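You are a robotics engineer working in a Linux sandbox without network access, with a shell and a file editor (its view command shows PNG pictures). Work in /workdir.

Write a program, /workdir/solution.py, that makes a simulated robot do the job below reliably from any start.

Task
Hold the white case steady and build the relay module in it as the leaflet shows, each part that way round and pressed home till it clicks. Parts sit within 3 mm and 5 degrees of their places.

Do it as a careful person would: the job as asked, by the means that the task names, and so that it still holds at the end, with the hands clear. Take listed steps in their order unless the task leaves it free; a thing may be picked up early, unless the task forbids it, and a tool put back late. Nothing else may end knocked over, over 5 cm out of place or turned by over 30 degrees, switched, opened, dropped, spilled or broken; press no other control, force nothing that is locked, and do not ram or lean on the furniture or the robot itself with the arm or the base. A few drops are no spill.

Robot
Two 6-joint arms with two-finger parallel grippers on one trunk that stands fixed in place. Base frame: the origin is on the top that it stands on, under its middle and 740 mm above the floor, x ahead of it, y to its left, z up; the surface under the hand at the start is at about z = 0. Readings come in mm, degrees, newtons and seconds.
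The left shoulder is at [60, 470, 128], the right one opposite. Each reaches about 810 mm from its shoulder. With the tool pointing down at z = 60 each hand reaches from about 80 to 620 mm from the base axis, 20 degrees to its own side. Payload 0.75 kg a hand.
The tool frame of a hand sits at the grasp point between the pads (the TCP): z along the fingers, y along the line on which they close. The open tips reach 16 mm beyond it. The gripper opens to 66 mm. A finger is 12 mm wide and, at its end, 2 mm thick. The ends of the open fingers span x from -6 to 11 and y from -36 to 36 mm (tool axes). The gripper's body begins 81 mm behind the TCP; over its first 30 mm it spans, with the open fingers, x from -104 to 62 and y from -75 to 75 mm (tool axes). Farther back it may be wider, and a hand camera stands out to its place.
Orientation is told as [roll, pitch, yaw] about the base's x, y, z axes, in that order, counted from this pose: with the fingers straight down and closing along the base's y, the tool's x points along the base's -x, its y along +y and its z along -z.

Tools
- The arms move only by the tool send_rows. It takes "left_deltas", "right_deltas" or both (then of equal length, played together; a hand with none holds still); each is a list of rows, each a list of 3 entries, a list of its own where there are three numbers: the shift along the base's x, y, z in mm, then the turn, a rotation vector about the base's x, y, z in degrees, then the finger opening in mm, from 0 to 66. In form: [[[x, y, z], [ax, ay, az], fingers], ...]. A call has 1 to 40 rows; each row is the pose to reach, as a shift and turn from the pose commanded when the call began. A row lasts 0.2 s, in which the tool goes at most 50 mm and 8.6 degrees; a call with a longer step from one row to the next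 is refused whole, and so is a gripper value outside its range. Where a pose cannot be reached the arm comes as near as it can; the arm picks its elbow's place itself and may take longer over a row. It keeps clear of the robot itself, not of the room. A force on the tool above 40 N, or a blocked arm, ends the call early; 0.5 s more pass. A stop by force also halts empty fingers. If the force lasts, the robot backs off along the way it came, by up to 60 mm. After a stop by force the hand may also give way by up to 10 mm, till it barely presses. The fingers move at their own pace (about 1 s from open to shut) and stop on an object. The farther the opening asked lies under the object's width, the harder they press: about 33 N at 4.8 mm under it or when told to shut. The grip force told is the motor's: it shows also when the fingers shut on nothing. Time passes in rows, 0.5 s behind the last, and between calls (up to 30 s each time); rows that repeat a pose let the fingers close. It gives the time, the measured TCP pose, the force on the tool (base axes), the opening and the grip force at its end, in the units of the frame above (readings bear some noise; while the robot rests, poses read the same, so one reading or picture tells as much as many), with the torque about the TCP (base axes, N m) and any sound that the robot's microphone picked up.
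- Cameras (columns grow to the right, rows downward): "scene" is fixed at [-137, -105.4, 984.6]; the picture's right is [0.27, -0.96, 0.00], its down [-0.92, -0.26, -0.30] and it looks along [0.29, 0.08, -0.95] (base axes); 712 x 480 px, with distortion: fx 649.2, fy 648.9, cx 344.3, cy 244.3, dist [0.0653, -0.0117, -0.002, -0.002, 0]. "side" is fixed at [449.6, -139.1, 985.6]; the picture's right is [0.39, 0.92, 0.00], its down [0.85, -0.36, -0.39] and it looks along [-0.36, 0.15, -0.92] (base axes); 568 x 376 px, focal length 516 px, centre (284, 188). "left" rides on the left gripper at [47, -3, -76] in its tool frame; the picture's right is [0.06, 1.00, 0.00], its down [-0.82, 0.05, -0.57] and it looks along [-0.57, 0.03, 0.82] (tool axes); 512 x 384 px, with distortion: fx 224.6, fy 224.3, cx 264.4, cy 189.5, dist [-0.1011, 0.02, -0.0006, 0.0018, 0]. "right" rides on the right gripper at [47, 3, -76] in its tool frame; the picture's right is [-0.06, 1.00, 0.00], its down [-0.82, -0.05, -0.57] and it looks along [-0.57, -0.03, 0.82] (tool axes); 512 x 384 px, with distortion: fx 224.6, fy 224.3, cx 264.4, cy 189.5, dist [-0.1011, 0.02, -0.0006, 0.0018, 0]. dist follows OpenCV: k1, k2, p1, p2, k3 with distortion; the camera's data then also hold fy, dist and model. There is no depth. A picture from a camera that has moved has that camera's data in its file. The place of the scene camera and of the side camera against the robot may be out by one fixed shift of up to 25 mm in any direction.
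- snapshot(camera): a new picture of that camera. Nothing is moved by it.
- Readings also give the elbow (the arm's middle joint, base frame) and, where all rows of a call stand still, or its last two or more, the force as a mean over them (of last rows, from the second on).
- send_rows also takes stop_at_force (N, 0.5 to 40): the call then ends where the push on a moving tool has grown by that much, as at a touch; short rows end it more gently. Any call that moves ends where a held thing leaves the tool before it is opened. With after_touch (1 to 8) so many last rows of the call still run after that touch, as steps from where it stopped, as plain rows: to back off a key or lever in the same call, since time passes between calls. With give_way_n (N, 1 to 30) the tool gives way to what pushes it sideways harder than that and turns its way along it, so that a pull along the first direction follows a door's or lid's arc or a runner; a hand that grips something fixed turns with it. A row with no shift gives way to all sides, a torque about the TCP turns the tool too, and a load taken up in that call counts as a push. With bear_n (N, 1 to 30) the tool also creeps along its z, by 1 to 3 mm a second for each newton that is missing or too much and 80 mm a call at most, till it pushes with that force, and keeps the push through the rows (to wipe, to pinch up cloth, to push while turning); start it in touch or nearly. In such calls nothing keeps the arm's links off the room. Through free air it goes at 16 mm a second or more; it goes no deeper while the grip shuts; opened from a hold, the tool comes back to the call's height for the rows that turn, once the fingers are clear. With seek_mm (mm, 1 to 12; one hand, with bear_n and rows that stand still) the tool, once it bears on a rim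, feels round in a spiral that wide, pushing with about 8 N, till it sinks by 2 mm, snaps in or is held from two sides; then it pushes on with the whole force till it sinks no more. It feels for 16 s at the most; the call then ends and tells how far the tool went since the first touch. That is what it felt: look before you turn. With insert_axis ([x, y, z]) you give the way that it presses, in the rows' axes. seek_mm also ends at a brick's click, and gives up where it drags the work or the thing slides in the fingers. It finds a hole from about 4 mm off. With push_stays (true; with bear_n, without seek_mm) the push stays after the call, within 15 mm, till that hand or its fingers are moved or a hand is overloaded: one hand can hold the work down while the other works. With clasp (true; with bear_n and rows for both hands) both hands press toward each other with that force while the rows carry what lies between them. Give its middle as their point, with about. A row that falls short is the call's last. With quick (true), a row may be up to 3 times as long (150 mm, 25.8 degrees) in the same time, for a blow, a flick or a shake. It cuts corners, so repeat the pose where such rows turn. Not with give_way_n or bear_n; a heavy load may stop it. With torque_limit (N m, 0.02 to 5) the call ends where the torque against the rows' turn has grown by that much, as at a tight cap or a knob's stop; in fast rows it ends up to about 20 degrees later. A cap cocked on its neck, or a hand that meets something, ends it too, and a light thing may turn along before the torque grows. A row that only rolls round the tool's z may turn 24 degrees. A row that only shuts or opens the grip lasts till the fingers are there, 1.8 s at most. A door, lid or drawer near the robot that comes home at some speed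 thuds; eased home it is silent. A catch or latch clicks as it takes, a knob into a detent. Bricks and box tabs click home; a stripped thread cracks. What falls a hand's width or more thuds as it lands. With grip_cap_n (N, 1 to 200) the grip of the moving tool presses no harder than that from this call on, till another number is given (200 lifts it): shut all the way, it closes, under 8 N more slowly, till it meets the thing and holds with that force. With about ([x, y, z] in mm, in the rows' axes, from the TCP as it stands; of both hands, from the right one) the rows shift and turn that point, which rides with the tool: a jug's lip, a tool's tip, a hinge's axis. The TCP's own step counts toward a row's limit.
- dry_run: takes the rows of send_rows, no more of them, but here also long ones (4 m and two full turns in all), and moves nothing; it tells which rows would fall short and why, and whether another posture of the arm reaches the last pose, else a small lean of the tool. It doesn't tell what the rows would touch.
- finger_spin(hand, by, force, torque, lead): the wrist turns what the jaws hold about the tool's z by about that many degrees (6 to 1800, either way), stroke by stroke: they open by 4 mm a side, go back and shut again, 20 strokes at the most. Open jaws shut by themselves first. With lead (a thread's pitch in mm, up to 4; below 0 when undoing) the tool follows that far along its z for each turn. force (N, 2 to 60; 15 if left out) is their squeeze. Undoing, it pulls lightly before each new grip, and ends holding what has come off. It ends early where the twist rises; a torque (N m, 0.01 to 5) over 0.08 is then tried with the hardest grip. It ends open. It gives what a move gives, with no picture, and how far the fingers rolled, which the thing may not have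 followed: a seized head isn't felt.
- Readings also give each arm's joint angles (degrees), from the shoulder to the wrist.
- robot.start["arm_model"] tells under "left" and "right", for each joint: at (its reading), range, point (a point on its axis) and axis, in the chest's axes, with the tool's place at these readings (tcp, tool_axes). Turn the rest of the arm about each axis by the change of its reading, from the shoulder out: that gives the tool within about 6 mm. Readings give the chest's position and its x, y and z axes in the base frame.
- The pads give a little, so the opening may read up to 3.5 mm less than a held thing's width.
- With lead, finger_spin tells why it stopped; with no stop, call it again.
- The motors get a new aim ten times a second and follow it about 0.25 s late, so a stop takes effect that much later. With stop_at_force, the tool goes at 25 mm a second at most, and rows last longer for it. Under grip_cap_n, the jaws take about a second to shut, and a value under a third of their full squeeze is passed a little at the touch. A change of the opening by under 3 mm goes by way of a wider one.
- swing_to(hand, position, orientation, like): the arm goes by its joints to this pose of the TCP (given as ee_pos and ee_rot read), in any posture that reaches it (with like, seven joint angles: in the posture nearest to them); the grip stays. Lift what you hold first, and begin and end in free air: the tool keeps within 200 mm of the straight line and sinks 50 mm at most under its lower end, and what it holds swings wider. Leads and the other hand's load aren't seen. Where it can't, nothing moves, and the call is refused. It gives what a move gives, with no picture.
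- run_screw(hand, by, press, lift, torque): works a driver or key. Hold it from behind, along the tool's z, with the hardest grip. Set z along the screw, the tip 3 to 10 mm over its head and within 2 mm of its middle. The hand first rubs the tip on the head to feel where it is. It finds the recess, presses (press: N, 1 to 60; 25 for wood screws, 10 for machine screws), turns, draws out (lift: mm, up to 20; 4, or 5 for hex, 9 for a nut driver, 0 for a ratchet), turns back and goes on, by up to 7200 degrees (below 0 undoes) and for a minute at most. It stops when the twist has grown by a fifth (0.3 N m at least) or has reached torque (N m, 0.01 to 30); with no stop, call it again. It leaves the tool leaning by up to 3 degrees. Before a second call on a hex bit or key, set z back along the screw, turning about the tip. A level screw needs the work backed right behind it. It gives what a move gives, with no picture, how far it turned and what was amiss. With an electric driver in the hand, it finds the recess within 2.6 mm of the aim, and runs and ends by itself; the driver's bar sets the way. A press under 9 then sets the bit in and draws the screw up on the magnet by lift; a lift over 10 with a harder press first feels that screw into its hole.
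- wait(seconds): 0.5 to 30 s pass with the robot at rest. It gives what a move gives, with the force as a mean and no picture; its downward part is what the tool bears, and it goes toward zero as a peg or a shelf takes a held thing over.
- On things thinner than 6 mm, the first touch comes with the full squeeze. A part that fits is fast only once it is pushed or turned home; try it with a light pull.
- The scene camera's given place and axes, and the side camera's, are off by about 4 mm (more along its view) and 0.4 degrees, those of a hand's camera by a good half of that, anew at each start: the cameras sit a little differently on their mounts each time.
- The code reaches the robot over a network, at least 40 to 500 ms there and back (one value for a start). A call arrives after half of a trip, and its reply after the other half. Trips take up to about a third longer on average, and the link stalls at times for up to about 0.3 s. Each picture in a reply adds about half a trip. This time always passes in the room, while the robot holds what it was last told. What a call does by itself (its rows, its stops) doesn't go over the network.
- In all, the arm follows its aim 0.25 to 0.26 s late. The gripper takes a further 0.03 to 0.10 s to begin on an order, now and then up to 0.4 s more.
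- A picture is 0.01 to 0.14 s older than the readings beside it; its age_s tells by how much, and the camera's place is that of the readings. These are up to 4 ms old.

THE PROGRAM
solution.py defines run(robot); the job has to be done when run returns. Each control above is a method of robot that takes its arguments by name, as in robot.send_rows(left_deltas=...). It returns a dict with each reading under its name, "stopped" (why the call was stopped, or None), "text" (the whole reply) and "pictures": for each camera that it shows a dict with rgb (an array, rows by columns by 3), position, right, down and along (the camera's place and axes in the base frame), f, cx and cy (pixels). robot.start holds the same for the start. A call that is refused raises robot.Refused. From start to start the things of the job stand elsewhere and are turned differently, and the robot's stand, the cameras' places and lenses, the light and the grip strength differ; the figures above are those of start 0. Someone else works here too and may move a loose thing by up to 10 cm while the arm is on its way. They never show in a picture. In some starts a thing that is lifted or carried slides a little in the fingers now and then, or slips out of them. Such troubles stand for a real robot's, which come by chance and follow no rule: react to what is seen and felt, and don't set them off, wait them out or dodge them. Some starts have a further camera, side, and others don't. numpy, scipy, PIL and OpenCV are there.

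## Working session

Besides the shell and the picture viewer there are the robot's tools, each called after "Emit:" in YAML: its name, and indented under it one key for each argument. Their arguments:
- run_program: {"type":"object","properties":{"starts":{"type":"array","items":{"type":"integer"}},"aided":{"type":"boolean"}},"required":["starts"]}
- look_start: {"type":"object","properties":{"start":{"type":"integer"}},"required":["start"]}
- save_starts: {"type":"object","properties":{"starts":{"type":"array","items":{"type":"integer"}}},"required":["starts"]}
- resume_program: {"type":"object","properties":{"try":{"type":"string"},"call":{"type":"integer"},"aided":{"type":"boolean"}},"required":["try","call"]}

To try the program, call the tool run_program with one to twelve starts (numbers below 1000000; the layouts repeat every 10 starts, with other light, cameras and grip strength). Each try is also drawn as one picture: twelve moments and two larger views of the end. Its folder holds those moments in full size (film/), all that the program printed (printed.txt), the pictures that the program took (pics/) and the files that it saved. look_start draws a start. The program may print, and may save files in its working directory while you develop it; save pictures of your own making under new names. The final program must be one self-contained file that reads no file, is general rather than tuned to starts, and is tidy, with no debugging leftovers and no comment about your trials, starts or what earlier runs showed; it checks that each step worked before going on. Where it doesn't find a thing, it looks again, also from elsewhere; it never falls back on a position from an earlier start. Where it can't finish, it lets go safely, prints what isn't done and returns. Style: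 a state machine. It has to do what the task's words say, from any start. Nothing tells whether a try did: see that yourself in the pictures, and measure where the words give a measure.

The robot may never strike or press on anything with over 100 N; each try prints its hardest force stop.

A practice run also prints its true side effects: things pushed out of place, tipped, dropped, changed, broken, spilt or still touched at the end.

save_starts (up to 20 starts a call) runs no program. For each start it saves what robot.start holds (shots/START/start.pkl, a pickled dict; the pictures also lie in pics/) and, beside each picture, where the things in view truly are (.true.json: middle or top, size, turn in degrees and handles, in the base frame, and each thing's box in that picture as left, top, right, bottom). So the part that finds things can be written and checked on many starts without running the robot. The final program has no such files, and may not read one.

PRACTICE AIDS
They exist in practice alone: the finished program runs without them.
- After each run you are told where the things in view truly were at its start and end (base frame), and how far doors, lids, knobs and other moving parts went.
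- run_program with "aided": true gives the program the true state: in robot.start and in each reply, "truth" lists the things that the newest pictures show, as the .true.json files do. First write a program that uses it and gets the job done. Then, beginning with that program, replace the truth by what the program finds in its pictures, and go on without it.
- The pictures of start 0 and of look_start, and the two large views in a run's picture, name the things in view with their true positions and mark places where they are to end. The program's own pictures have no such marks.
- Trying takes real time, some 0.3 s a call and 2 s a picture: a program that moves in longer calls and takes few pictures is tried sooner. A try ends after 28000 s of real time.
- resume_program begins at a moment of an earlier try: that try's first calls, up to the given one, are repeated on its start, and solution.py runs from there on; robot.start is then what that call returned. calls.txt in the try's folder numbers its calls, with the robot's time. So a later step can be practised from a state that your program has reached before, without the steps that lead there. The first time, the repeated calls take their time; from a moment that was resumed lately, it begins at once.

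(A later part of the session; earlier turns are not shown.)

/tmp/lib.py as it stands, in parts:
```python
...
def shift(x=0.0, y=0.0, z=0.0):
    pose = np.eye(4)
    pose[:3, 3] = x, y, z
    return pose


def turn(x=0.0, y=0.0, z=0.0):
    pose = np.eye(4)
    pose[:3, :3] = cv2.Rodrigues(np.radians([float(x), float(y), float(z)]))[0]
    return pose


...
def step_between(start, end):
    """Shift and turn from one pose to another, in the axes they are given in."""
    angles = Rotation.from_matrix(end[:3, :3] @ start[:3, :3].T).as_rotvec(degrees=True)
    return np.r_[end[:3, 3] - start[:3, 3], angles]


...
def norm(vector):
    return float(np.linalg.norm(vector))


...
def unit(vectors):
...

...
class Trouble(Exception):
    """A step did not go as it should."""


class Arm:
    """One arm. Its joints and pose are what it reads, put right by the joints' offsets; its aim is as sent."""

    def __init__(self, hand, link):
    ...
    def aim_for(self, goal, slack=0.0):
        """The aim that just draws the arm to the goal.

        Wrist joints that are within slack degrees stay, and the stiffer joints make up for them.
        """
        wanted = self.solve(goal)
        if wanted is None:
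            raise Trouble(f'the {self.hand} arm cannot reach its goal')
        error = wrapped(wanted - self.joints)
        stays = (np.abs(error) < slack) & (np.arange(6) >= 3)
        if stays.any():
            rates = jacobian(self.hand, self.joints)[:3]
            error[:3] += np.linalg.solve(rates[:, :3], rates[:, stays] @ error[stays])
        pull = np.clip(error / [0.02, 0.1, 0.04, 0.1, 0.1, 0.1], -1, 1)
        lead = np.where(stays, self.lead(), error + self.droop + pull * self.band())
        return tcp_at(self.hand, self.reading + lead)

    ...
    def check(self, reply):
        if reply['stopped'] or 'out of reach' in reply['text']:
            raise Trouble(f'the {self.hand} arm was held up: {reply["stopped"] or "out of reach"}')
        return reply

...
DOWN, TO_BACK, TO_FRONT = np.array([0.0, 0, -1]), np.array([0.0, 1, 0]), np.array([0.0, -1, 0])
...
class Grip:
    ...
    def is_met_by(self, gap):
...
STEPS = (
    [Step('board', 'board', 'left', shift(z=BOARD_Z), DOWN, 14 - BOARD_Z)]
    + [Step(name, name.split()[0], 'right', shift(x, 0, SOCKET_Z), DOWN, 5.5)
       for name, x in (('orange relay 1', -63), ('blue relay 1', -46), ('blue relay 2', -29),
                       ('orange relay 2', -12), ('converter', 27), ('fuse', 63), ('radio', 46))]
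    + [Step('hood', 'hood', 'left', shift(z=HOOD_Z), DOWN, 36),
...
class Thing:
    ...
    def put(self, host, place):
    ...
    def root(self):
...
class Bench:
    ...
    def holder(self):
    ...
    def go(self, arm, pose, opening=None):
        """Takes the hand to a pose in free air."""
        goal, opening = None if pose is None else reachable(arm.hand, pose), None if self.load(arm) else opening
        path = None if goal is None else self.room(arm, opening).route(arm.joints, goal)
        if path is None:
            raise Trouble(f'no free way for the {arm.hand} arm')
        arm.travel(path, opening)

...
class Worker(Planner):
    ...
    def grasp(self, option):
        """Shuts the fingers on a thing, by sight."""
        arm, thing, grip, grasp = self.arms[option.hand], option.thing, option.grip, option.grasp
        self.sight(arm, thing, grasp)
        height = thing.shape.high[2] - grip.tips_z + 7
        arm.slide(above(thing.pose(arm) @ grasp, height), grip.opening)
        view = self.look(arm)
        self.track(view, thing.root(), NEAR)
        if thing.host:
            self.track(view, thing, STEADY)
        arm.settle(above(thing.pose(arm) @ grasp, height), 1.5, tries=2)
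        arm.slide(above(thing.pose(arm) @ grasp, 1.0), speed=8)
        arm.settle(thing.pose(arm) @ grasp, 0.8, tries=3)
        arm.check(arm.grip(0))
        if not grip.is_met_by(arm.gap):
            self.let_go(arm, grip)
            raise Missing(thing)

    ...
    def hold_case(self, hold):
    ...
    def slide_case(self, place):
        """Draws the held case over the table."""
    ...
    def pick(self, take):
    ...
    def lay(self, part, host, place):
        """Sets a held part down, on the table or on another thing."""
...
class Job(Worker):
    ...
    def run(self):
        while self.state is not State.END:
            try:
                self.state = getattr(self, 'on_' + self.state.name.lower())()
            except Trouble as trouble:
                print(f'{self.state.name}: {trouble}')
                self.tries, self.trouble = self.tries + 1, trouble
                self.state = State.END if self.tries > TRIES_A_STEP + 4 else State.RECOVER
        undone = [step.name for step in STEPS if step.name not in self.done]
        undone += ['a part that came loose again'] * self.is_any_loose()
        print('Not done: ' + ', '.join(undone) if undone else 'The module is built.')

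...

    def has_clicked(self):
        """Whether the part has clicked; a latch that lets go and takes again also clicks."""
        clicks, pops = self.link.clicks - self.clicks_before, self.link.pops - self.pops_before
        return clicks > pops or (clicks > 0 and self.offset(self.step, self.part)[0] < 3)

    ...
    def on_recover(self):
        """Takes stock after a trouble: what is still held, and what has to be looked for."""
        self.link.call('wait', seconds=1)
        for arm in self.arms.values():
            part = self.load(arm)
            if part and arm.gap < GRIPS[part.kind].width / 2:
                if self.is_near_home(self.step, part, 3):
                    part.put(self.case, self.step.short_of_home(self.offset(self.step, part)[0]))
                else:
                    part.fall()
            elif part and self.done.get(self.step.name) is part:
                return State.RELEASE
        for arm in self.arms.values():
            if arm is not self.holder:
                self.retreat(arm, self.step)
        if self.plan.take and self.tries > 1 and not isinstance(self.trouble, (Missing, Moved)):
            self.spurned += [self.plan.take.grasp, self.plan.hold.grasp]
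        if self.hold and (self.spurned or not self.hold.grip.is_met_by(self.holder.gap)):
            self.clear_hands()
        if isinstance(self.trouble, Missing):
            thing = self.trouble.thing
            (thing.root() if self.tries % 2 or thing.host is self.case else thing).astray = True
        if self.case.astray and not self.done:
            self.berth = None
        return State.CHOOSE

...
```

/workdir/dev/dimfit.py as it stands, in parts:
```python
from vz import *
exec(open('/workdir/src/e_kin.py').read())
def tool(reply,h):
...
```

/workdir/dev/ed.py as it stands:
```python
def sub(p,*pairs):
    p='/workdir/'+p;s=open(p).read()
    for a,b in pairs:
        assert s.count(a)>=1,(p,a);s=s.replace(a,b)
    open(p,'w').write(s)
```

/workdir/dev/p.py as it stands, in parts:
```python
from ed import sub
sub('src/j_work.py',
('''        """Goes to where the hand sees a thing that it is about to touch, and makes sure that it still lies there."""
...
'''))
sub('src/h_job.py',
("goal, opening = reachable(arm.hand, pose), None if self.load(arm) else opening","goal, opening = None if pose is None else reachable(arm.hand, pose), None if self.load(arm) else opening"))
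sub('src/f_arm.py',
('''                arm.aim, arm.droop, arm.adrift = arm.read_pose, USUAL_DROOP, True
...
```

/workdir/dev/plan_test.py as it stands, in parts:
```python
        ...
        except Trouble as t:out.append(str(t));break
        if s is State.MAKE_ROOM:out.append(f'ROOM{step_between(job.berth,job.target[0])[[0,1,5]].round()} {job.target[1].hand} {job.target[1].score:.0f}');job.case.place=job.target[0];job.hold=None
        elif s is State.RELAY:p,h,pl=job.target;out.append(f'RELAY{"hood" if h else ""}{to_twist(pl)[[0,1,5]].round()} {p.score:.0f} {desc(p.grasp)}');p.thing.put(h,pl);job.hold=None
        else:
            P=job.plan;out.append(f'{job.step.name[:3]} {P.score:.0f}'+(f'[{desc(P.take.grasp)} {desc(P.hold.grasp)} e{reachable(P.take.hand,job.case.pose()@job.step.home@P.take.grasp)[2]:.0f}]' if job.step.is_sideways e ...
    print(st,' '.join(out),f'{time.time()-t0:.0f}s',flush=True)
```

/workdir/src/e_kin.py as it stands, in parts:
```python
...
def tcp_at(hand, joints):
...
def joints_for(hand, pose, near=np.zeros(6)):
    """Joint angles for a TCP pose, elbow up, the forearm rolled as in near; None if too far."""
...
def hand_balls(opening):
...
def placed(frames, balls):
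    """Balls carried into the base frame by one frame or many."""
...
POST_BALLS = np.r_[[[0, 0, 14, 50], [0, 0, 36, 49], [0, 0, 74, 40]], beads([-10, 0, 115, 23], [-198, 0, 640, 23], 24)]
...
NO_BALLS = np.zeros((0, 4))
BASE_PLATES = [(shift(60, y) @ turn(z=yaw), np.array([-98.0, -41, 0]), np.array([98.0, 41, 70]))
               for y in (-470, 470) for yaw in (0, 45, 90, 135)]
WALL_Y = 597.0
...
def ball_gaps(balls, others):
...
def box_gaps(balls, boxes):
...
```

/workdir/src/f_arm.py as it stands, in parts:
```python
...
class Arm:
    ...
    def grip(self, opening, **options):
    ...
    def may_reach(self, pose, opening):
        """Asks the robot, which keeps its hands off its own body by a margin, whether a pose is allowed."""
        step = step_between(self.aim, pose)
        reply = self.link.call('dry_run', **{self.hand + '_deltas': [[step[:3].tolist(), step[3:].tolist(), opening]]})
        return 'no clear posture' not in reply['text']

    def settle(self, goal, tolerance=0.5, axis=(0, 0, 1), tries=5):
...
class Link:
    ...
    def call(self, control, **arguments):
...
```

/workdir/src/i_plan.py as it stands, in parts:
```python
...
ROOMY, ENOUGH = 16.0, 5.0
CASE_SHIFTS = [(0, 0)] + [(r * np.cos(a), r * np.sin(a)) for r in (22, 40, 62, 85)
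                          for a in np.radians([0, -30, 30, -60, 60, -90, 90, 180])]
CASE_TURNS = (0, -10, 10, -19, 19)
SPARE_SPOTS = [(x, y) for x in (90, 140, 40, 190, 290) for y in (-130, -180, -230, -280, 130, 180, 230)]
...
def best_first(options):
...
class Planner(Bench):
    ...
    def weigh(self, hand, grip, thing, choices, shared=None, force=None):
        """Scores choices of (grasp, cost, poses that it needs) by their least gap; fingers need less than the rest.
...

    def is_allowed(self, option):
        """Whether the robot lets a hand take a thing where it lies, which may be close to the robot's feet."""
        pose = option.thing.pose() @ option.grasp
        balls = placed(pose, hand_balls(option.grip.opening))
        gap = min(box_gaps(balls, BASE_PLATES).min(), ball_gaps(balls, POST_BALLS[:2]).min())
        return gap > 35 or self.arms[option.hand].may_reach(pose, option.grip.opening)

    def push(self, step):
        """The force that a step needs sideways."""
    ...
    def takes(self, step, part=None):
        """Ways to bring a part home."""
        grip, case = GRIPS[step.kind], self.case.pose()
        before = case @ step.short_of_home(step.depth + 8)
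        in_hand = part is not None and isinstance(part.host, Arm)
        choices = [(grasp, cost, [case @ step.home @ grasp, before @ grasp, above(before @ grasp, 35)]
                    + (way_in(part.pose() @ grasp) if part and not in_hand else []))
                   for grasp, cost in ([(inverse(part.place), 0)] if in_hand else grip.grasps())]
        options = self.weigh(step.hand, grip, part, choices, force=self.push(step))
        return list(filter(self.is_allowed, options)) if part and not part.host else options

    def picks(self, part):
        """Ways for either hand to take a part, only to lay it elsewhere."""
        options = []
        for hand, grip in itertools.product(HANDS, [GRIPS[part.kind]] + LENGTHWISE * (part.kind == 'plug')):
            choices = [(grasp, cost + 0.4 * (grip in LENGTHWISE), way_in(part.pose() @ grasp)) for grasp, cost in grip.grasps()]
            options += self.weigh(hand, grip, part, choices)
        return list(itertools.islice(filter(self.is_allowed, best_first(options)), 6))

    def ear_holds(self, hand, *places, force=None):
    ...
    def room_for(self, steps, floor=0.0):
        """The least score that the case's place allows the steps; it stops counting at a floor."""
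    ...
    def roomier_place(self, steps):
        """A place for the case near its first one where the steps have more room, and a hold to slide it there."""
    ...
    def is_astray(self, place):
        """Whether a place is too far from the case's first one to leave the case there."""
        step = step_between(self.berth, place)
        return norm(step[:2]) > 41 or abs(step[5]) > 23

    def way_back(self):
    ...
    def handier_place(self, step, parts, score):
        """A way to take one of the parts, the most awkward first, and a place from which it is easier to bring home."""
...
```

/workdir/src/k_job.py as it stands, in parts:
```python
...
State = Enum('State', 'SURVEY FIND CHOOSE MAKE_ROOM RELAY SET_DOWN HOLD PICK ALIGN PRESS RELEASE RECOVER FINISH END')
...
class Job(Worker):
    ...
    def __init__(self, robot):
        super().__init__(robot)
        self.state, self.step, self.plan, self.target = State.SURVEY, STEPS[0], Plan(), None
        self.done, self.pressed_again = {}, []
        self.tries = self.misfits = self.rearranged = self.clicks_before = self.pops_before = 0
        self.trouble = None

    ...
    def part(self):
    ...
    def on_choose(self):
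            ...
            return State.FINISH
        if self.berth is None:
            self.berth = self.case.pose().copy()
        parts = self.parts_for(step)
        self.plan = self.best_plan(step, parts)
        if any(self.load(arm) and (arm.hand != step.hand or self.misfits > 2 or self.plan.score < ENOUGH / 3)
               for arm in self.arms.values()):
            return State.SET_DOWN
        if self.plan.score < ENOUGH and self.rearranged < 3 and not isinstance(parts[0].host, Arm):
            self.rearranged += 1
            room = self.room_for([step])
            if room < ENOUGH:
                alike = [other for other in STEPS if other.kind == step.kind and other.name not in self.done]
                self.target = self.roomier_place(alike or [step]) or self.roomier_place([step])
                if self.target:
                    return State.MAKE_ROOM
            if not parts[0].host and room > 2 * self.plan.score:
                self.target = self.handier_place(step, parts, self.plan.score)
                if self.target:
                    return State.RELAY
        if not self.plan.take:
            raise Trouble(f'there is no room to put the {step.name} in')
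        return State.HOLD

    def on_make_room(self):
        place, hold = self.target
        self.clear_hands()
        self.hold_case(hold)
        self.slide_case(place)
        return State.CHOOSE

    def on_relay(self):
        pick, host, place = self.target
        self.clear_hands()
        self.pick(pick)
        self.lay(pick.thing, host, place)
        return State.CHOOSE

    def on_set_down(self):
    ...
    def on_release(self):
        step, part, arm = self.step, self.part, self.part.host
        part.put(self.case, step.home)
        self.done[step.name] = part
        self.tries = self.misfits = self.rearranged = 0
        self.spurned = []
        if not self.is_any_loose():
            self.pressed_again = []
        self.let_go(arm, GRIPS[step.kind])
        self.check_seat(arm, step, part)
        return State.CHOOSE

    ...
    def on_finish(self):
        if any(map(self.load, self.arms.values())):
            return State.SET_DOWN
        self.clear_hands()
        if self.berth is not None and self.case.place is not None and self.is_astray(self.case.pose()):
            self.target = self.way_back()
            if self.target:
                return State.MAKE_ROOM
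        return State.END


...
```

```bash
cd /workdir/dev; cat > q.py <<'EOF'
from ed import sub
sub('src/e_kin.py',
("""BASE_PLATES = [(shift(60, y) @ turn(z=yaw), np.array([-98.0, -41, 0]), np.array([98.0, 41, 70]))
""","""BASE_PLATES = [(shift(60, y) @ turn(z=yaw), np.array([-102.0, -42, 0]), np.array([102.0, 42, 78]))
"""))
sub('src/f_arm.py',
("""        step = step_between(self.aim, pose)
        reply = self.link.call('dry_run', **{self.hand + '_deltas': [[step[:3].tolist(), step[3:].tolist(), opening]]})
        return 'no clear posture' not in reply['text']
""","""        joints = joints_for(self.hand, pose)
        step = step_between(self.aim, pose if joints is None else tcp_at(self.hand, joints - self.offsets))
        reply = self.link.call('dry_run', **{self.hand + '_deltas': [[step[:3].tolist(), step[3:].tolist(), opening]]})
        return 'no clear posture' not in reply['text'] or 'other arm' in reply['text']
"""))
sub('src/i_plan.py',
("""CASE_SHIFTS = [(0, 0)] + [(r * np.cos(a), r * np.sin(a)) for r in (22, 40, 62, 85)
                          for a in np.radians([0, -30, 30, -60, 60, -90, 90, 180])]
""","""CASE_SHIFTS = [(0, 0)] + [(r * np.cos(a), r * np.sin(a)) for r in (18, 33, 50, 68, 86)
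                          for a in np.radians([0, -30, 30, -60, 60, -90, 90, 180])]
FEET = np.array([[0.0, 0, 0], [60, 470, 0], [60, -470, 0]])
"""),
("""    def is_allowed(self, option):
        \"\"\"Whether the robot lets a hand take a thing where it lies, which may be close to the robot's feet.\"\"\"
        pose = option.thing.pose() @ option.grasp
        balls = placed(pose, hand_balls(option.grip.opening))
        gap = min(box_gaps(balls, BASE_PLATES).min(), ball_gaps(balls, POST_BALLS[:2]).min())
        return gap > 35 or self.arms[option.hand].may_reach(pose, option.grip.opening)
""","""    def leeway(self, option):
        \"\"\"How freely the robot, which keeps its hands off its own feet, lets a hand take a thing where it lies.\"\"\"
        pose, opening = option.thing.pose() @ option.grasp, option.grip.opening
        balls = placed(pose, hand_balls(opening))
        gap = min(box_gaps(balls, BASE_PLATES).min(), ball_gaps(balls, POST_BALLS[:2]).min() - 4)
        inward = unit(min(FEET - pose[:3, 3] * [1, 1, 0], key=norm)) + DOWN / 2
        for margin, share in ((8, 1.0), (3, 0.5), (0, 0.2)):
            if gap > margin + 26 or (gap > margin and self.arms[option.hand].may_reach(shift(*margin * inward) @ pose, opening)):
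                return share
        return 0.0

    def allowed(self, options):
        \"\"\"The options that the robot allows, scored by their leeway, until enough of them have full leeway.\"\"\"
        found, free = [], 0
        for option in best_first(options):
            share = self.leeway(option) if free < 12 else 0.0
            option.score, free = share * option.score, free + (share == 1)
            found += [option] * (share > 0)
        return best_first(found)
"""),
("""        options = self.weigh(step.hand, grip, part, choices, force=self.push(step))
        return list(filter(self.is_allowed, options)) if part and not part.host else options
""","""        options = self.weigh(step.hand, grip, part, choices, force=self.push(step))
        return self.allowed(options) if part and not in_hand and part.root() is not self.case else options
"""),
("""        return list(itertools.islice(filter(self.is_allowed, best_first(options)), 6))
""","""        return self.allowed(options)[:6]
"""),
("""        return norm(step[:2]) > 41 or abs(step[5]) > 23
""","""        return norm(step[:2]) > 37 or abs(step[5]) > 23
"""))
sub('src/k_job.py',
("""        if self.plan.score < ENOUGH and self.rearranged < 3 and not isinstance(parts[0].host, Arm):
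            self.rearranged += 1
            room = self.room_for([step])
            if room < ENOUGH:
                alike = [other for other in STEPS if other.kind == step.kind and other.name not in self.done]
                self.target = self.roomier_place(alike or [step]) or self.roomier_place([step])
                if self.target:
                    return State.MAKE_ROOM
            if not parts[0].host and room > 2 * self.plan.score:
                self.target = self.handier_place(step, parts, self.plan.score)
                if self.target:
                    return State.RELAY
        if not self.plan.take:
""","""        if self.plan.score < ENOUGH and not isinstance(parts[0].host, Arm):
            room = self.room_for([step])
            if room < ENOUGH / (1 + self.slides) and self.slides < 4:
                alike = [other for other in STEPS if other.kind == step.kind and other.name not in self.done]
                self.target = self.roomier_place(alike or [step]) or self.roomier_place([step])
                if self.target:
                    return State.MAKE_ROOM
            if room > (2 + self.relays) * self.plan.score and self.relays < 4 and parts[0].host is not self.case:
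                self.target = self.handier_place(step, parts, self.plan.score)
                if self.target:
                    return State.RELAY
        if not self.plan.take:
"""),
("""        self.tries = self.misfits = self.rearranged = self.clicks_before = self.pops_before = 0
""","""        self.tries = self.misfits = self.slides = self.relays = self.clicks_before = self.pops_before = 0
"""),
("""        self.hold_case(hold)
        self.slide_case(place)
""","""        self.hold_case(hold)
        self.slides += 1
        self.slide_case(place)
"""),
("""        self.pick(pick)
        self.lay(pick.thing, host, place)
""","""        self.pick(pick)
        self.relays += 1
        self.lay(pick.thing, host, place)
"""),
("self.tries = self.misfits = self.rearranged = 0","self.tries = self.misfits = self.slides = self.relays = 0"),
("""        if self.berth is not None and self.case.place is not None and self.is_astray(self.case.pose()):
""","""        if self.berth is not None and self.case.place is not None and self.is_astray(self.case.pose()) and self.slides < 6:
"""))
sub('dev/plan_test.py',("job.rearranged=0","job.slides=job.relays=0"),("job.case.place=job.target[0];","job.case.place=job.target[0];job.slides+=1;"),("p.thing.put(h,pl);","p.thing.put(h,pl);job.relays+=1;"))
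EOF
python3 q.py; grep -n "spurned" /workdir/src/*.py
```

```text
/workdir/src/i_plan.py:70:        self.spurned = []
/workdir/src/i_plan.py:95:                score *= 0.4 ** sum(np.allclose(grasp, other) for other in self.spurned)
/workdir/src/k_job.py:175:        self.spurned = []
/workdir/src/k_job.py:198:            self.spurned += [self.plan.take.grasp, self.plan.hold.grasp]
/workdir/src/k_job.py:199:        if self.hold and (self.spurned or not self.hold.grip.is_met_by(self.holder.gap)):
```

```bash
cd /workdir/dev; cat > q.py <<'EOF'
from ed import sub
sub('src/f_arm.py',
('''    """A step did not go as it should."""
''','''    """A step did not go as it should."""


class Blocked(Trouble):
    """An arm could not go where it was to go."""
'''),
("raise Trouble(f'the {self.hand} arm cannot reach its goal')","raise Blocked(f'the {self.hand} arm cannot reach its goal')"),
("raise Trouble(f'the {self.hand} arm was held up","raise Blocked(f'the {self.hand} arm was held up"))
sub('src/h_job.py',("raise Trouble(f'no free way","raise Blocked(f'no free way"))
sub('src/i_plan.py',("        self.spurned = []\n","        self.spurned, self.latest = [], None\n"))
sub('src/j_work.py',
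("""        arm, thing, grip, grasp = self.arms[option.hand], option.thing, option.grip, option.grasp
""","""        arm, thing, grip, grasp = self.arms[option.hand], option.thing, option.grip, option.grasp
        self.latest = option
"""))
sub('src/k_job.py',
("""                self.tries, self.trouble = self.tries + 1, trouble
""","""                self.tries, self.trouble = self.tries + 1, trouble
                self.spurn(trouble)
"""),
("""    def has_clicked(self):
""","""    def spurn(self, trouble):
        \"\"\"Marks the grasps that have led to a trouble, so that the next plan prefers others.\"\"\"
        if self.state in (State.ALIGN, State.PRESS) and (isinstance(trouble, Blocked) or self.misfits > 1):
            self.spurned += [self.plan.take.grasp, self.plan.hold.grasp]
        elif self.latest and isinstance(trouble, Blocked):
            self.spurned += [self.latest.grasp]
        self.latest = None

    def has_clicked(self):
"""),
("""        if self.plan.take and self.tries > 1 and not isinstance(self.trouble, (Missing, Moved)):
            self.spurned += [self.plan.take.grasp, self.plan.hold.grasp]
        if self.hold and (self.spurned or not self.hold.grip.is_met_by(self.holder.gap)):
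""","""        if self.hold and (any(self.hold.grasp is grasp for grasp in self.spurned) or not self.hold.grip.is_met_by(self.holder.gap)):
"""))
EOF
python3 q.py; cd /workdir && OUT=/tmp/lib.py sh dev/mkexp.sh && cd dev && timeout 550 python3 plan_test.py "range(10)" | sed 's/.*dis 1/ /'; cd ..; cat > dev/e22.py <<'EOF'
TRIES_A_STEP=5
EOF
sh dev/mkexp.sh dev/e22.py
```

```text
 6H ROOM[  9. -16. -10.] right 16 fro 8[y90p-6 y0p-54 e73]H RELAYhood[-22.   0.   0.] 9 y0p24 fro 9[y90p-24 y180p-45 e70]H RELAYhood[-22.   0.   0.] 16 y90p-0 bac 7[y90p-12 y180p-45 e75]H bac 6[y-90p-0 y0p-54 e48]H 9s
 6H ROOM[ 68.   0. -10.] left 16 fro 6[y90p-24 y0p-54 e55]H RELAYhood[-22.   0.   0.] 16 y90p-0 fro 7[y90p-6 y180p-54 e85]H RELAYhood[-22.   0.   0.] 16 y90p-0 bac 9[y-90p-0 y180p-54 e67]H bac 11[y-90p-0 y0p-54 e59]H 6s
 6H fro 13[y90p-6 y0p-54 e81]H ROOM[  0. -33. -19.] right 16 RELAYhood[-22.   0. 180.] 16 y90p-0 fro 9[y-90p24 y180p-45 e56]H RELAYhood[-22.   0.   0.] 16 y90p-0 bac 14[y90p-18 y180p-45 e60]H bac 9[y-90p-0 y0p-54 e63]H 8s
 6H fro 9[y90p-30 y0p-50 e40]H RELAYhood[-22.   0.   0.] 2 y-10p24 fro 12[y90p-12 y180p-54 e92]H RELAYhood[-22.   0.   0.] 13 y90p8 bac 8[y-90p-0 y180p-54 e65]H bac 14[y90p-18 y0p-50 e58]H 2s
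 6H ROOM[ 29. -16. -19.] right 16 fro 11[y90p-6 y0p-54 e77]H RELAYhood[ -22.    0. -120.] 10 y180p-36 fro 10[y-90p24 y180p-45 e66]H RELAYhood[-22.   0.   0.] 16 y90p-0 bac 15[y90p-18 y180p-45 e67]H bac 7[y-90p-0 y0p-54 e53]H 8s
 6H ROOM[33.  0.  0.] left 16 RELAYhood[-22.   0.  30.] 16 y90p-0 fro 6[y-90p24 y0p-45 e48]H ROOM[29. 16.  0.] left 16 RELAYhood[-22.   0.  60.] 16 y-90p-0 fro 9[y90p-6 y180p-54 e92]H RELAYhood[-22.   0.  60.] 16 y-90p-0 bac 7[y90p-24 y180p-54 e52]H bac 9[y90p-18 y0p-45 e56]H 15s
 6H fro 13[y90p-6 y0p-54 e73]H RELAYhood[-22.   0. 180.] 15 y-90p-12 fro 9[y90p-24 y180p-45 e68]H RELAYhood[-22.   0.   0.] 16 y-90p-0 bac 15[y90p-18 y180p-45 e79]H ROOM[  0. -33. -10.] right 16 bac 8[y-90p-0 y0p-54 e59]H 4s
 6H ROOM[  0. -33. -10.] right 16 fro 5[y90p-24 y0p-45 e42]H RELAYhood[-22.   0.   0.] 10 y-170p-36 fro 13[y90p-6 y180p-54 e90]H RELAYhood[-22.   0.   0.] 16 y90p-0 bac 7[y90p-18 y180p-50 e44]H bac 14[y90p-18 y0p-50 e63]H 8s
 6H fro 8[y90p-6 y0p-54 e75]H ROOM[16. -9. 10.] right 16 RELAYhood[-22.   0.   0.] 16 y90p-0 fro 11[y-90p24 y180p-45 e60]H RELAYhood[-22.   0.   0.] 16 y90p-0 bac 11[y90p-18 y180p-45 e53]H bac 9[y-90p-0 y0p-54 e64]H 4s
 6H ROOM[16. -9. 10.] right 13 RELAYhood[-22.   0.  30.] 16 y90p-0 fro 7[y-90p24 y0p-50 e42]H RELAYhood[-22.   0.   0.] 16 y90p-0 fro 12[y90p-6 y180p-54 e90]H RELAYhood[-22.   0.   0.] 16 y90p-0 bac 8[y90p-18 y180p-50 e49]H bac 14[y90p-18 y0p-50 e62]H 7s
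```

Emit:
run_program:
  starts: [50,51,52,53,54,55,56,57,58,59]

```text
start 50: the program ran to its end; ended at 1052 s after 693 calls; force stops 0; side effects: none; picture: runs/040_start50/film.png
truly, at the start (base frame, mm): white module case middle [167.0, 38.0, 7.0], turned -64.0 degrees; green relay board middle [55.0, 281.0, 28.0], turned -89.0 degrees; orange relay middle [203.0, -155.0, 21.0], turned -76.0 degrees; blue relay middle [226.0, -248.0, 21.0], turned -76.0 degrees; blue relay middle [215.0, -201.0, 21.0], turned -76.0 degrees; orange relay middle [238.0, -295.0, 21.0], turned -76.0 degrees; silver converter module middle [155.0, -208.0, 20.0], turned -76.0 degrees; red radio module middle [144.0, -165.0, 22.0], turned -76.0 degrees; yellow fuse middle [164.0, -245.0, 19.0], turned -76.0 degrees; grey module hood middle [224.0, 262.0, 24.0], turned -103.0 degrees; black display middle [178.0, -303.0, 15.0], turned -76.0 degrees; green terminal plug middle [-67.0, -113.0, 7.0], turned -80.0 degrees; green terminal plug middle [64.0, -202.0, 7.0], turned -64.0 degrees; green terminal plug middle [-2.0, -259.0, 7.0], turned 53.0 degrees; green terminal plug middle [-30.0, -343.0, 7.0], turned 121.0 degrees; leaflet middle [384.0, 120.0, 133.0], turned -90.0 degrees
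truly, at the end (base frame, mm): white module case middle [169.0, 32.0, 7.0], turned -66.0 degrees; green relay board middle [169.0, 32.0, 24.0], turned -66.0 degrees; orange relay middle [143.0, 89.0, 28.0], turned -66.0 degrees; blue relay middle [150.0, 74.0, 28.0], turned -66.0 degrees; silver converter module middle [180.0, 7.0, 27.0], turned -66.0 degrees; red radio module middle [188.0, -10.0, 29.0], turned -66.0 degrees; yellow fuse middle [195.0, -25.0, 26.0], turned -66.0 degrees; grey module hood middle [169.0, 32.0, 34.0], turned -65.0 degrees; black display middle [184.0, -1.0, 61.0], turned -65.0 degrees; green terminal plug middle [110.0, 45.0, 22.0], turned -66.0 degrees; green terminal plug middle [227.0, 19.0, 22.0], turned 114.0 degrees; green terminal plug middle [198.0, 85.0, 22.0], turned 115.0 degrees; green terminal plug middle [141.0, -21.0, 22.0], turned -64.0 degrees; leaflet middle [384.0, 120.0, 133.0], turned -90.0 degrees; parts holder middle [192.0, -232.0, 6.0], turned -76.0 degrees; plate rest middle [55.0, 282.0, 6.0], turned -89.0 degrees
RELAY: the plug 2 has moved
The module is built.
real 1941s cpu 81s

start 51: the program ran to its end; ended at 1230 s after 823 calls; force stops 0; side effects: none; picture: runs/040_start51/film.png
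truly, at the start (base frame, mm): white module case middle [111.0, 19.0, 7.0], turned -93.0 degrees; green relay board middle [9.0, 252.0, 28.0], turned -63.0 degrees; orange relay middle [268.0, -165.0, 21.0], turned -114.0 degrees; blue relay middle [230.0, -253.0, 21.0], turned -114.0 degrees; blue relay middle [249.0, -209.0, 21.0], turned -114.0 degrees; orange relay middle [210.0, -297.0, 21.0], turned -114.0 degrees; silver converter module middle [197.0, -178.0, 20.0], turned -114.0 degrees; red radio module middle [215.0, -138.0, 22.0], turned -114.0 degrees; yellow fuse middle [182.0, -213.0, 19.0], turned -114.0 degrees; grey module hood middle [244.0, 174.0, 24.0], turned -58.0 degrees; black display middle [158.0, -268.0, 15.0], turned -114.0 degrees; green terminal plug middle [90.0, -140.0, 7.0], turned -64.0 degrees; green terminal plug middle [62.0, -232.0, 7.0], turned -96.0 degrees; green terminal plug middle [-9.0, -142.0, 7.0], turned 118.0 degrees; green terminal plug middle [65.0, -286.0, 7.0], turned 66.0 degrees; leaflet middle [455.0, -50.0, 133.0], turned -87.0 degrees
truly, at the end (base frame, mm): white module case middle [123.0, 17.0, 7.0], turned -94.0 degrees; green relay board middle [123.0, 17.0, 24.0], turned -93.0 degrees; orange relay middle [127.0, 80.0, 28.0], turned -93.0 degrees; blue relay middle [125.0, 46.0, 28.0], turned -93.0 degrees; blue relay middle [126.0, 63.0, 28.0], turned -93.0 degrees; orange relay middle [124.0, 29.0, 28.0], turned -93.0 degrees; silver converter module middle [121.0, -9.0, 27.0], turned -93.0 degrees; red radio module middle [120.0, -28.0, 29.0], turned -94.0 degrees; yellow fuse middle [119.0, -45.0, 27.0], turned -93.0 degrees; grey module hood middle [123.0, 17.0, 34.0], turned -94.0 degrees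; black display middle [121.0, -18.0, 61.0], turned -93.0 degrees; green terminal plug middle [77.0, 56.0, 22.0], turned -96.0 degrees; green terminal plug middle [173.0, 51.0, 22.0], turned 87.0 degrees; green terminal plug middle [73.0, -16.0, 22.0], turned -93.0 degrees; green terminal plug middle [168.0, -22.0, 22.0], turned 87.0 degrees; parts holder middle [213.0, -222.0, 6.0], turned -113.0 degrees
PRESS: the plug 4 did not click home
The module is built.
real 2504s cpu 80s

start 52: the program ran to its end; ended at 1457 s after 786 calls; force stops 0; side effects: none; picture: runs/040_start52/film.png
truly, at the start (base frame, mm): white module case middle [181.0, 22.0, 7.0], turned -55.0 degrees; green relay board middle [48.0, 278.0, 28.0], turned -118.0 degrees; orange relay middle [316.0, -244.0, 21.0], turned -125.0 degrees; blue relay middle [261.0, -323.0, 21.0], turned -125.0 degrees; blue relay middle [288.0, -283.0, 21.0], turned -125.0 degrees; orange relay middle [233.0, -362.0, 21.0], turned -125.0 degrees; silver converter module middle [243.0, -242.0, 20.0], turned -125.0 degrees; red radio module middle [269.0, -206.0, 22.0], turned -125.0 degrees; yellow fuse middle [222.0, -274.0, 19.0], turned -125.0 degrees; grey module hood middle [224.0, 274.0, 24.0], turned -69.0 degrees; black display middle [188.0, -323.0, 15.0], turned -125.0 degrees; green terminal plug middle [102.0, -156.0, 7.0], turned -121.0 degrees; green terminal plug middle [33.0, -155.0, 7.0], turned -121.0 degrees; green terminal plug middle [66.0, -216.0, 7.0], turned 101.0 degrees; green terminal plug middle [56.0, -278.0, 7.0], turned 55.0 degrees; leaflet middle [465.0, 107.0, 133.0], turned -106.0 degrees
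truly, at the end (base frame, mm): white module case middle [192.0, 10.0, 7.0], turned -74.0 degrees; green relay board middle [192.0, 10.0, 24.0], turned -74.0 degrees; grey module hood middle [192.0, 10.0, 34.0], turned -74.0 degrees; black display middle [202.0, -24.0, 61.0], turned -74.0 degrees; green terminal plug middle [136.0, 32.0, 22.0], turned -74.0 degrees; green terminal plug middle [228.0, 58.0, 22.0], turned 106.0 degrees; green terminal plug middle [247.0, -11.0, 22.0], turned 106.0 degrees; green terminal plug middle [156.0, -38.0, 22.0], turned -73.0 degrees; parts holder middle [250.0, -290.0, 6.0], turned -125.0 degrees; leaflet middle [465.0, 107.0, 133.0], turned -106.0 degrees; plate rest middle [48.0, 279.0, 6.0], turned -118.0 degrees; carton of rail clips middle [570.0, 455.0, 28.0], turned -86.0 degrees; carton of type plates middle [580.0, -395.0, 25.0], turned -95.0 degrees
PRESS: the plug 1 did not click home
ALIGN: the case is not where it was
PRESS: the plug 3 did not click home
The module is built.
real 3026s cpu 94s

start 53: the program ran to its end; ended at 1115 s after 752 calls; force stops 0; side effects: none; picture: runs/040_start53/film.png
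truly, at the start (base frame, mm): white module case middle [194.0, 22.0, 7.0], turned -101.0 degrees; green relay board middle [45.0, 249.0, 28.0], turned -95.0 degrees; orange relay middle [246.0, -148.0, 21.0], turned -68.0 degrees; blue relay middle [282.0, -238.0, 21.0], turned -68.0 degrees; blue relay middle [264.0, -193.0, 21.0], turned -68.0 degrees; orange relay middle [300.0, -282.0, 21.0], turned -68.0 degrees; silver converter module middle [205.0, -208.0, 20.0], turned -68.0 degrees; red radio module middle [189.0, -167.0, 22.0], turned -68.0 degrees; yellow fuse middle [220.0, -243.0, 19.0], turned -68.0 degrees; grey module hood middle [197.0, 290.0, 24.0], turned -122.0 degrees; black display middle [242.0, -299.0, 15.0], turned -68.0 degrees; green terminal plug middle [96.0, -48.0, 7.0], turned -71.0 degrees; green terminal plug middle [64.0, -191.0, 7.0], turned -108.0 degrees; green terminal plug middle [26.0, -252.0, 7.0], turned 74.0 degrees; green terminal plug middle [122.0, -367.0, 7.0], turned 80.0 degrees; leaflet middle [491.0, 94.0, 133.0], turned -93.0 degrees
truly, at the end (base frame, mm): white module case middle [196.0, 57.0, 7.0], turned -106.0 degrees; green relay board middle [196.0, 57.0, 24.0], turned -106.0 degrees; grey module hood middle [196.0, 57.0, 34.0], turned -106.0 degrees; black display middle [186.0, 22.0, 61.0], turned -107.0 degrees; green terminal plug middle [140.0, 36.0, 22.0], turned -105.0 degrees; green terminal plug middle [160.0, 105.0, 22.0], turned -106.0 degrees; green terminal plug middle [232.0, 9.0, 22.0], turned 74.0 degrees; green terminal plug middle [117.0, -371.0, 7.0], turned 74.0 degrees; parts holder middle [249.0, -228.0, 6.0], turned -69.0 degrees; plate rest middle [45.0, 249.0, 6.0], turned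 -95.0 degrees; leaflet middle [491.0, 94.0, 133.0], turned -93.0 degrees; carton of rail clips middle [570.0, 455.0, 28.0], turned -86.0 degrees; carton of type plates middle [580.0, -395.0, 25.0], turned -95.0 degrees
  ! 341 ['heard: pop']
  ! 358 ['heard: pop']
RELAY: the plug 4 is not where it was
CHOOSE: there is no room to put the back left plug in
CHOOSE: there is no room to put the back left plug in
CHOOSE: there is no room to put the back left plug in
CHOOSE: there is no room to put the back left plug in
CHOOSE: there is no room to put the back left plug in
CHOOSE: there is no room to put the back left plug in
Not done: back left plug
real 2005s cpu 102s

start 54: the program ran to its end; ended at 987 s after 674 calls; force stops 0; side effects: none; picture: runs/040_start54/film.png
truly, at the start (base frame, mm): white module case middle [156.0, 26.0, 7.0], turned -56.0 degrees; green relay board middle [-6.0, 260.0, 28.0], turned -69.0 degrees; orange relay middle [210.0, -179.0, 21.0], turned -79.0 degrees; blue relay middle [228.0, -273.0, 21.0], turned -79.0 degrees; blue relay middle [219.0, -226.0, 21.0], turned -79.0 degrees; orange relay middle [237.0, -320.0, 21.0], turned -79.0 degrees; silver converter module middle [158.0, -230.0, 20.0], turned -79.0 degrees; red radio module middle [150.0, -186.0, 22.0], turned -79.0 degrees; yellow fuse middle [165.0, -267.0, 19.0], turned -79.0 degrees; grey module hood middle [216.0, 321.0, 24.0], turned -109.0 degrees; black display middle [177.0, -326.0, 15.0], turned -79.0 degrees; green terminal plug middle [-14.0, -90.0, 7.0], turned -114.0 degrees; green terminal plug middle [20.0, -154.0, 7.0], turned -116.0 degrees; green terminal plug middle [-40.0, -235.0, 7.0], turned 71.0 degrees; green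 terminal plug middle [8.0, -229.0, 7.0], turned 117.0 degrees; leaflet middle [420.0, 60.0, 133.0], turned -97.0 degrees
truly, at the end (base frame, mm): white module case middle [187.0, 13.0, 7.0], turned -79.0 degrees; green relay board middle [187.0, 13.0, 24.0], turned -79.0 degrees; orange relay middle [175.0, 75.0, 28.0], turned -79.0 degrees; blue relay middle [181.0, 41.0, 28.0], turned -79.0 degrees; blue relay middle [178.0, 58.0, 28.0], turned -79.0 degrees; orange relay middle [185.0, 24.0, 28.0], turned -78.0 degrees; silver converter module middle [192.0, -14.0, 27.0], turned -79.0 degrees; red radio module middle [196.0, -32.0, 29.0], turned -79.0 degrees; yellow fuse middle [199.0, -49.0, 26.0], turned -79.0 degrees; grey module hood middle [187.0, 13.0, 34.0], turned -79.0 degrees; black display middle [194.0, -23.0, 61.0], turned -79.0 degrees; green terminal plug middle [147.0, -32.0, 22.0], turned -78.0 degrees; green terminal plug middle [133.0, 39.0, 22.0], turned -79.0 degrees; green terminal plug middle [227.0, 58.0, 22.0], turned 102.0 degrees; green terminal plug middle [241.0, -13.0, 22.0], turned 101.0 degrees; parts holder middle [195.0, -257.0, 6.0], turned -80.0 degrees
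FIND: no free way for the left arm
PRESS: the plug 4 did not click home
The module is built.
real 2073s cpu 87s

start 55: the program ran to its end; ended at 1464 s after 765 calls; force stops 0; side effects: none; picture: runs/040_start55/film.png
truly, at the start (base frame, mm): white module case middle [142.0, 18.0, 7.0], turned -109.0 degrees; green relay board middle [17.0, 268.0, 28.0], turned -78.0 degrees; orange relay middle [209.0, -173.0, 21.0], turned -99.0 degrees; blue relay middle [195.0, -268.0, 21.0], turned -99.0 degrees; blue relay middle [202.0, -220.0, 21.0], turned -99.0 degrees; orange relay middle [187.0, -315.0, 21.0], turned -99.0 degrees; silver converter module middle [144.0, -203.0, 20.0], turned -99.0 degrees; red radio module middle [151.0, -160.0, 22.0], turned -99.0 degrees; yellow fuse middle [138.0, -241.0, 19.0], turned -99.0 degrees; grey module hood middle [150.0, 275.0, 24.0], turned -103.0 degrees; black display middle [129.0, -300.0, 15.0], turned -99.0 degrees; green terminal plug middle [-26.0, -162.0, 7.0], turned -80.0 degrees; green terminal plug middle [17.0, -161.0, 7.0], turned -89.0 degrees; green terminal plug middle [-23.0, -214.0, 7.0], turned 75.0 degrees; green terminal plug middle [25.0, -211.0, 7.0], turned 109.0 degrees; leaflet middle [388.0, 60.0, 133.0], turned -82.0 degrees
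truly, at the end (base frame, mm): white module case middle [161.0, 32.0, 7.0], turned -109.0 degrees; green relay board middle [161.0, 32.0, 24.0], turned -109.0 degrees; orange relay middle [181.0, 91.0, 28.0], turned -109.0 degrees; blue relay middle [170.0, 59.0, 28.0], turned -109.0 degrees; blue relay middle [175.0, 75.0, 28.0], turned -108.0 degrees; orange relay middle [165.0, 43.0, 28.0], turned -108.0 degrees; silver converter module middle [152.0, 6.0, 27.0], turned -109.0 degrees; red radio module middle [146.0, -12.0, 29.0], turned -109.0 degrees; yellow fuse middle [140.0, -28.0, 26.0], turned -109.0 degrees; grey module hood middle [161.0, 32.0, 34.0], turned -109.0 degrees; black display middle [149.0, -2.0, 61.0], turned -109.0 degrees; green terminal plug middle [127.0, 81.0, 22.0], turned -109.0 degrees; green terminal plug middle [194.0, -18.0, 22.0], turned 72.0 degrees; green terminal plug middle [217.0, 50.0, 22.0], turned 71.0 degrees; green terminal plug middle [104.0, 13.0, 22.0], turned -109.0 degrees; parts holder middle [170.0, -241.0, 6.0], turned -99.0 degrees
ALIGN: the plug 1 would not line up
PRESS: the plug 3 did not click home
The module is built.
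real 2863s cpu 86s

start 56: the program ran to its end; ended at 1205 s after 711 calls; force stops 0; side effects: none; picture: runs/040_start56/film.png
truly, at the start (base frame, mm): white module case middle [187.0, 30.0, 7.0], turned -67.0 degrees; green relay board middle [-15.0, 231.0, 28.0], turned -110.0 degrees; orange relay middle [266.0, -163.0, 21.0], turned -88.0 degrees; blue relay middle [269.0, -259.0, 21.0], turned -88.0 degrees; blue relay middle [267.0, -211.0, 21.0], turned -88.0 degrees; orange relay middle [270.0, -307.0, 21.0], turned -88.0 degrees; silver converter module middle [207.0, -205.0, 20.0], turned -88.0 degrees; red radio module middle [206.0, -161.0, 22.0], turned -88.0 degrees; yellow fuse middle [208.0, -243.0, 19.0], turned -88.0 degrees; grey module hood middle [196.0, 259.0, 24.0], turned -121.0 degrees; black display middle [210.0, -303.0, 15.0], turned -88.0 degrees; green terminal plug middle [89.0, -126.0, 7.0], turned -95.0 degrees; green terminal plug middle [42.0, -226.0, 7.0], turned -57.0 degrees; green terminal plug middle [7.0, -300.0, 7.0], turned 81.0 degrees; green terminal plug middle [-43.0, -245.0, 7.0], turned 82.0 degrees; leaflet middle [445.0, -12.0, 133.0], turned -97.0 degrees
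truly, at the end (base frame, mm): white module case middle [184.0, -11.0, 7.0], turned -86.0 degrees; green relay board middle [184.0, -11.0, 24.0], turned -86.0 degrees; orange relay middle [179.0, 52.0, 28.0], turned -86.0 degrees; blue relay middle [181.0, 18.0, 28.0], turned -86.0 degrees; blue relay middle [180.0, 35.0, 28.0], turned -86.0 degrees; orange relay middle [183.0, 1.0, 28.0], turned -86.0 degrees; silver converter module middle [186.0, -38.0, 27.0], turned -86.0 degrees; red radio module middle [186.0, -57.0, 29.0], turned -86.0 degrees; yellow fuse middle [188.0, -74.0, 26.0], turned -86.0 degrees; grey module hood middle [184.0, -11.0, 34.0], turned -86.0 degrees; black display middle [186.0, -47.0, 61.0], turned -86.0 degrees; green terminal plug middle [229.0, 28.0, 22.0], turned 94.0 degrees; green terminal plug middle [234.0, -43.0, 22.0], turned 94.0 degrees; green terminal plug middle [139.0, -50.0, 22.0], turned -86.0 degrees; green terminal plug middle [133.0, 21.0, 22.0], turned -86.0 degrees; parts holder middle [236.0, -241.0, 6.0], turned -88.0 degrees
RELAY: the right arm was held up: out of reach
PICK: the plug 4 has moved
The module is built.
real 2102s cpu 76s

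start 57: the program ran to its end; ended at 1056 s after 753 calls; force stops 0; side effects: none; picture: runs/040_start57/film.png
truly, at the start (base frame, mm): white module case middle [186.0, 52.0, 7.0], turned -104.0 degrees; green relay board middle [55.0, 269.0, 28.0], turned -105.0 degrees; orange relay middle [228.0, -158.0, 21.0], turned -93.0 degrees; blue relay middle [223.0, -254.0, 21.0], turned -93.0 degrees; blue relay middle [225.0, -206.0, 21.0], turned -93.0 degrees; orange relay middle [220.0, -302.0, 21.0], turned -93.0 degrees; silver converter module middle [166.0, -195.0, 20.0], turned -93.0 degrees; red radio module middle [168.0, -151.0, 22.0], turned -93.0 degrees; yellow fuse middle [164.0, -233.0, 19.0], turned -93.0 degrees; grey module hood middle [215.0, 304.0, 24.0], turned -112.0 degrees; black display middle [161.0, -293.0, 15.0], turned -93.0 degrees; green terminal plug middle [73.0, -49.0, 7.0], turned -82.0 degrees; green terminal plug middle [55.0, -133.0, 7.0], turned -63.0 degrees; green terminal plug middle [72.0, -283.0, 7.0], turned 78.0 degrees; green terminal plug middle [69.0, -201.0, 7.0], turned 122.0 degrees; leaflet middle [431.0, 11.0, 133.0], turned -105.0 degrees
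truly, at the end (base frame, mm): white module case middle [188.0, 18.0, 7.0], turned -115.0 degrees; green relay board middle [188.0, 18.0, 24.0], turned -115.0 degrees; orange relay middle [214.0, 75.0, 28.0], turned -115.0 degrees; blue relay middle [200.0, 45.0, 28.0], turned -114.0 degrees; blue relay middle [207.0, 60.0, 28.0], turned -115.0 degrees; orange relay middle [193.0, 29.0, 29.0], turned -115.0 degrees; silver converter module middle [176.0, -6.0, 27.0], turned -115.0 degrees; red radio module middle [168.0, -24.0, 29.0], turned -115.0 degrees; yellow fuse middle [161.0, -39.0, 26.0], turned -115.0 degrees; grey module hood middle [188.0, 18.0, 34.0], turned -115.0 degrees; black display middle [172.0, -14.0, 61.0], turned -115.0 degrees; green terminal plug middle [129.0, 6.0, 22.0], turned -114.0 degrees; green terminal plug middle [246.0, 31.0, 22.0], turned 66.0 degrees; green terminal plug middle [216.0, -35.0, 22.0], turned 65.0 degrees; green terminal plug middle [160.0, 71.0, 22.0], turned -115.0 degrees; parts holder middle [198.0, -229.0, 6.0], turned -93.0 degrees
PICK: swing_to was refused: it found no way there; nothing moved
PRESS: the plug 4 did not click home
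The module is built.
real 2137s cpu 85s

start 58: the program ran to its end; ended at 987 s after 805 calls; force stops 0; side effects: none; picture: runs/040_start58/film.png
truly, at the start (base frame, mm): white module case middle [174.0, -5.0, 7.0], turned -90.0 degrees; green relay board middle [61.0, 297.0, 28.0], turned -71.0 degrees; orange relay middle [262.0, -177.0, 21.0], turned -87.0 degrees; blue relay middle [268.0, -272.0, 21.0], turned -87.0 degrees; blue relay middle [265.0, -224.0, 21.0], turned -87.0 degrees; orange relay middle [271.0, -320.0, 21.0], turned -87.0 degrees; silver converter module middle [204.0, -220.0, 20.0], turned -87.0 degrees; red radio module middle [202.0, -176.0, 22.0], turned -87.0 degrees; yellow fuse middle [207.0, -258.0, 19.0], turned -87.0 degrees; grey module hood middle [193.0, 270.0, 24.0], turned -103.0 degrees; black display middle [210.0, -318.0, 15.0], turned -87.0 degrees; green terminal plug middle [-9.0, -127.0, 7.0], turned -65.0 degrees; green terminal plug middle [79.0, -178.0, 7.0], turned -126.0 degrees; green terminal plug middle [18.0, -224.0, 7.0], turned 79.0 degrees; green terminal plug middle [4.0, -292.0, 7.0], turned 78.0 degrees; leaflet middle [486.0, 7.0, 133.0], turned -79.0 degrees
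truly, at the end (base frame, mm): white module case middle [188.0, 10.0, 7.0], turned -103.0 degrees; green relay board middle [188.0, 10.0, 24.0], turned -103.0 degrees; grey module hood middle [188.0, 10.0, 34.0], turned -102.0 degrees; black display middle [180.0, -25.0, 61.0], turned -103.0 degrees; green terminal plug middle [133.0, -14.0, 22.0], turned -103.0 degrees; green terminal plug middle [226.0, -36.0, 22.0], turned 77.0 degrees; green terminal plug middle [149.0, 56.0, 22.0], turned -103.0 degrees; green terminal plug middle [242.0, 35.0, 22.0], turned 78.0 degrees; parts holder middle [239.0, -252.0, 6.0], turned -88.0 degrees; plate rest middle [61.0, 297.0, 6.0], turned -71.0 degrees; leaflet middle [486.0, 7.0, 133.0], turned -79.0 degrees; carton of rail clips middle [570.0, 455.0, 28.0], turned -86.0 degrees; carton of type plates middle [580.0, -395.0, 25.0], turned -95.0 degrees
  ! 356 ['heard: snap, pop, pop']
  ! 370 ['heard: pop']
HOLD: the case is not where it was
The module is built.
real 1978s cpu 85s

start 59: the program ran to its end; ended at 1302 s after 747 calls; force stops 0; side effects: none; picture: runs/040_start59/film.png
truly, at the start (base frame, mm): white module case middle [162.0, 31.0, 7.0], turned -122.0 degrees; green relay board middle [50.0, 249.0, 28.0], turned -98.0 degrees; orange relay middle [267.0, -208.0, 21.0], turned -99.0 degrees; blue relay middle [251.0, -302.0, 21.0], turned -99.0 degrees; blue relay middle [259.0, -255.0, 21.0], turned -99.0 degrees; orange relay middle [244.0, -350.0, 21.0], turned -99.0 degrees; silver converter module middle [201.0, -237.0, 20.0], turned -99.0 degrees; red radio module middle [208.0, -194.0, 22.0], turned -99.0 degrees; yellow fuse middle [195.0, -275.0, 19.0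], turned -99.0 degrees; grey module hood middle [276.0, 300.0, 24.0], turned -79.0 degrees; black display middle [185.0, -334.0, 15.0], turned -99.0 degrees; green terminal plug middle [93.0, -120.0, 7.0], turned -98.0 degrees; green terminal plug middle [153.0, -136.0, 7.0], turned -73.0 degrees; green terminal plug middle [123.0, -206.0, 7.0], turned 103.0 degrees; green terminal plug middle [90.0, -254.0, 7.0], turned 70.0 degrees; leaflet middle [511.0, 85.0, 133.0], turned -87.0 degrees
truly, at the end (base frame, mm): white module case middle [170.0, 12.0, 7.0], turned -111.0 degrees; green relay board middle [170.0, 12.0, 24.0], turned -111.0 degrees; grey module hood middle [170.0, 12.0, 34.0], turned -111.0 degrees; black display middle [157.0, -21.0, 61.0], turned -111.0 degrees; green terminal plug middle [227.0, 29.0, 22.0], turned 69.0 degrees; green terminal plug middle [112.0, -4.0, 22.0], turned -111.0 degrees; green terminal plug middle [138.0, 63.0, 22.0], turned -112.0 degrees; green terminal plug middle [201.0, -38.0, 22.0], turned 69.0 degrees; parts holder middle [225.0, -280.0, 6.0], turned -101.0 degrees; plate rest middle [50.0, 249.0, 6.0], turned -98.0 degrees; leaflet middle [511.0, 85.0, 133.0], turned -87.0 degrees; carton of rail clips middle [570.0, 455.0, 28.0], turned -86.0 degrees; carton of type plates middle [580.0, -395.0, 25.0], turned -95.0 degrees
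RELAY: the plug 3 is not where it was
The module is built.
real 2387s cpu 104s
```

```bash
cd /workdir; cp -r src old/src_7; cp solution.py old/solution_040.py; ls runs/040_start50 | grep -v "^ck_"; ls runs/040_start50/pics | tail -5; du -sh runs; df -h . | tail -1
```

```text
calls.txt
film
film.png
log.pkl
notes.pkl
pics
printed.txt
solution.py
trace.txt
729_left.png
731_left.json
731_left.png
745_left.json
745_left.png
3.5G	runs
/dev/vda        252G  5.0G   77G   7% /
```

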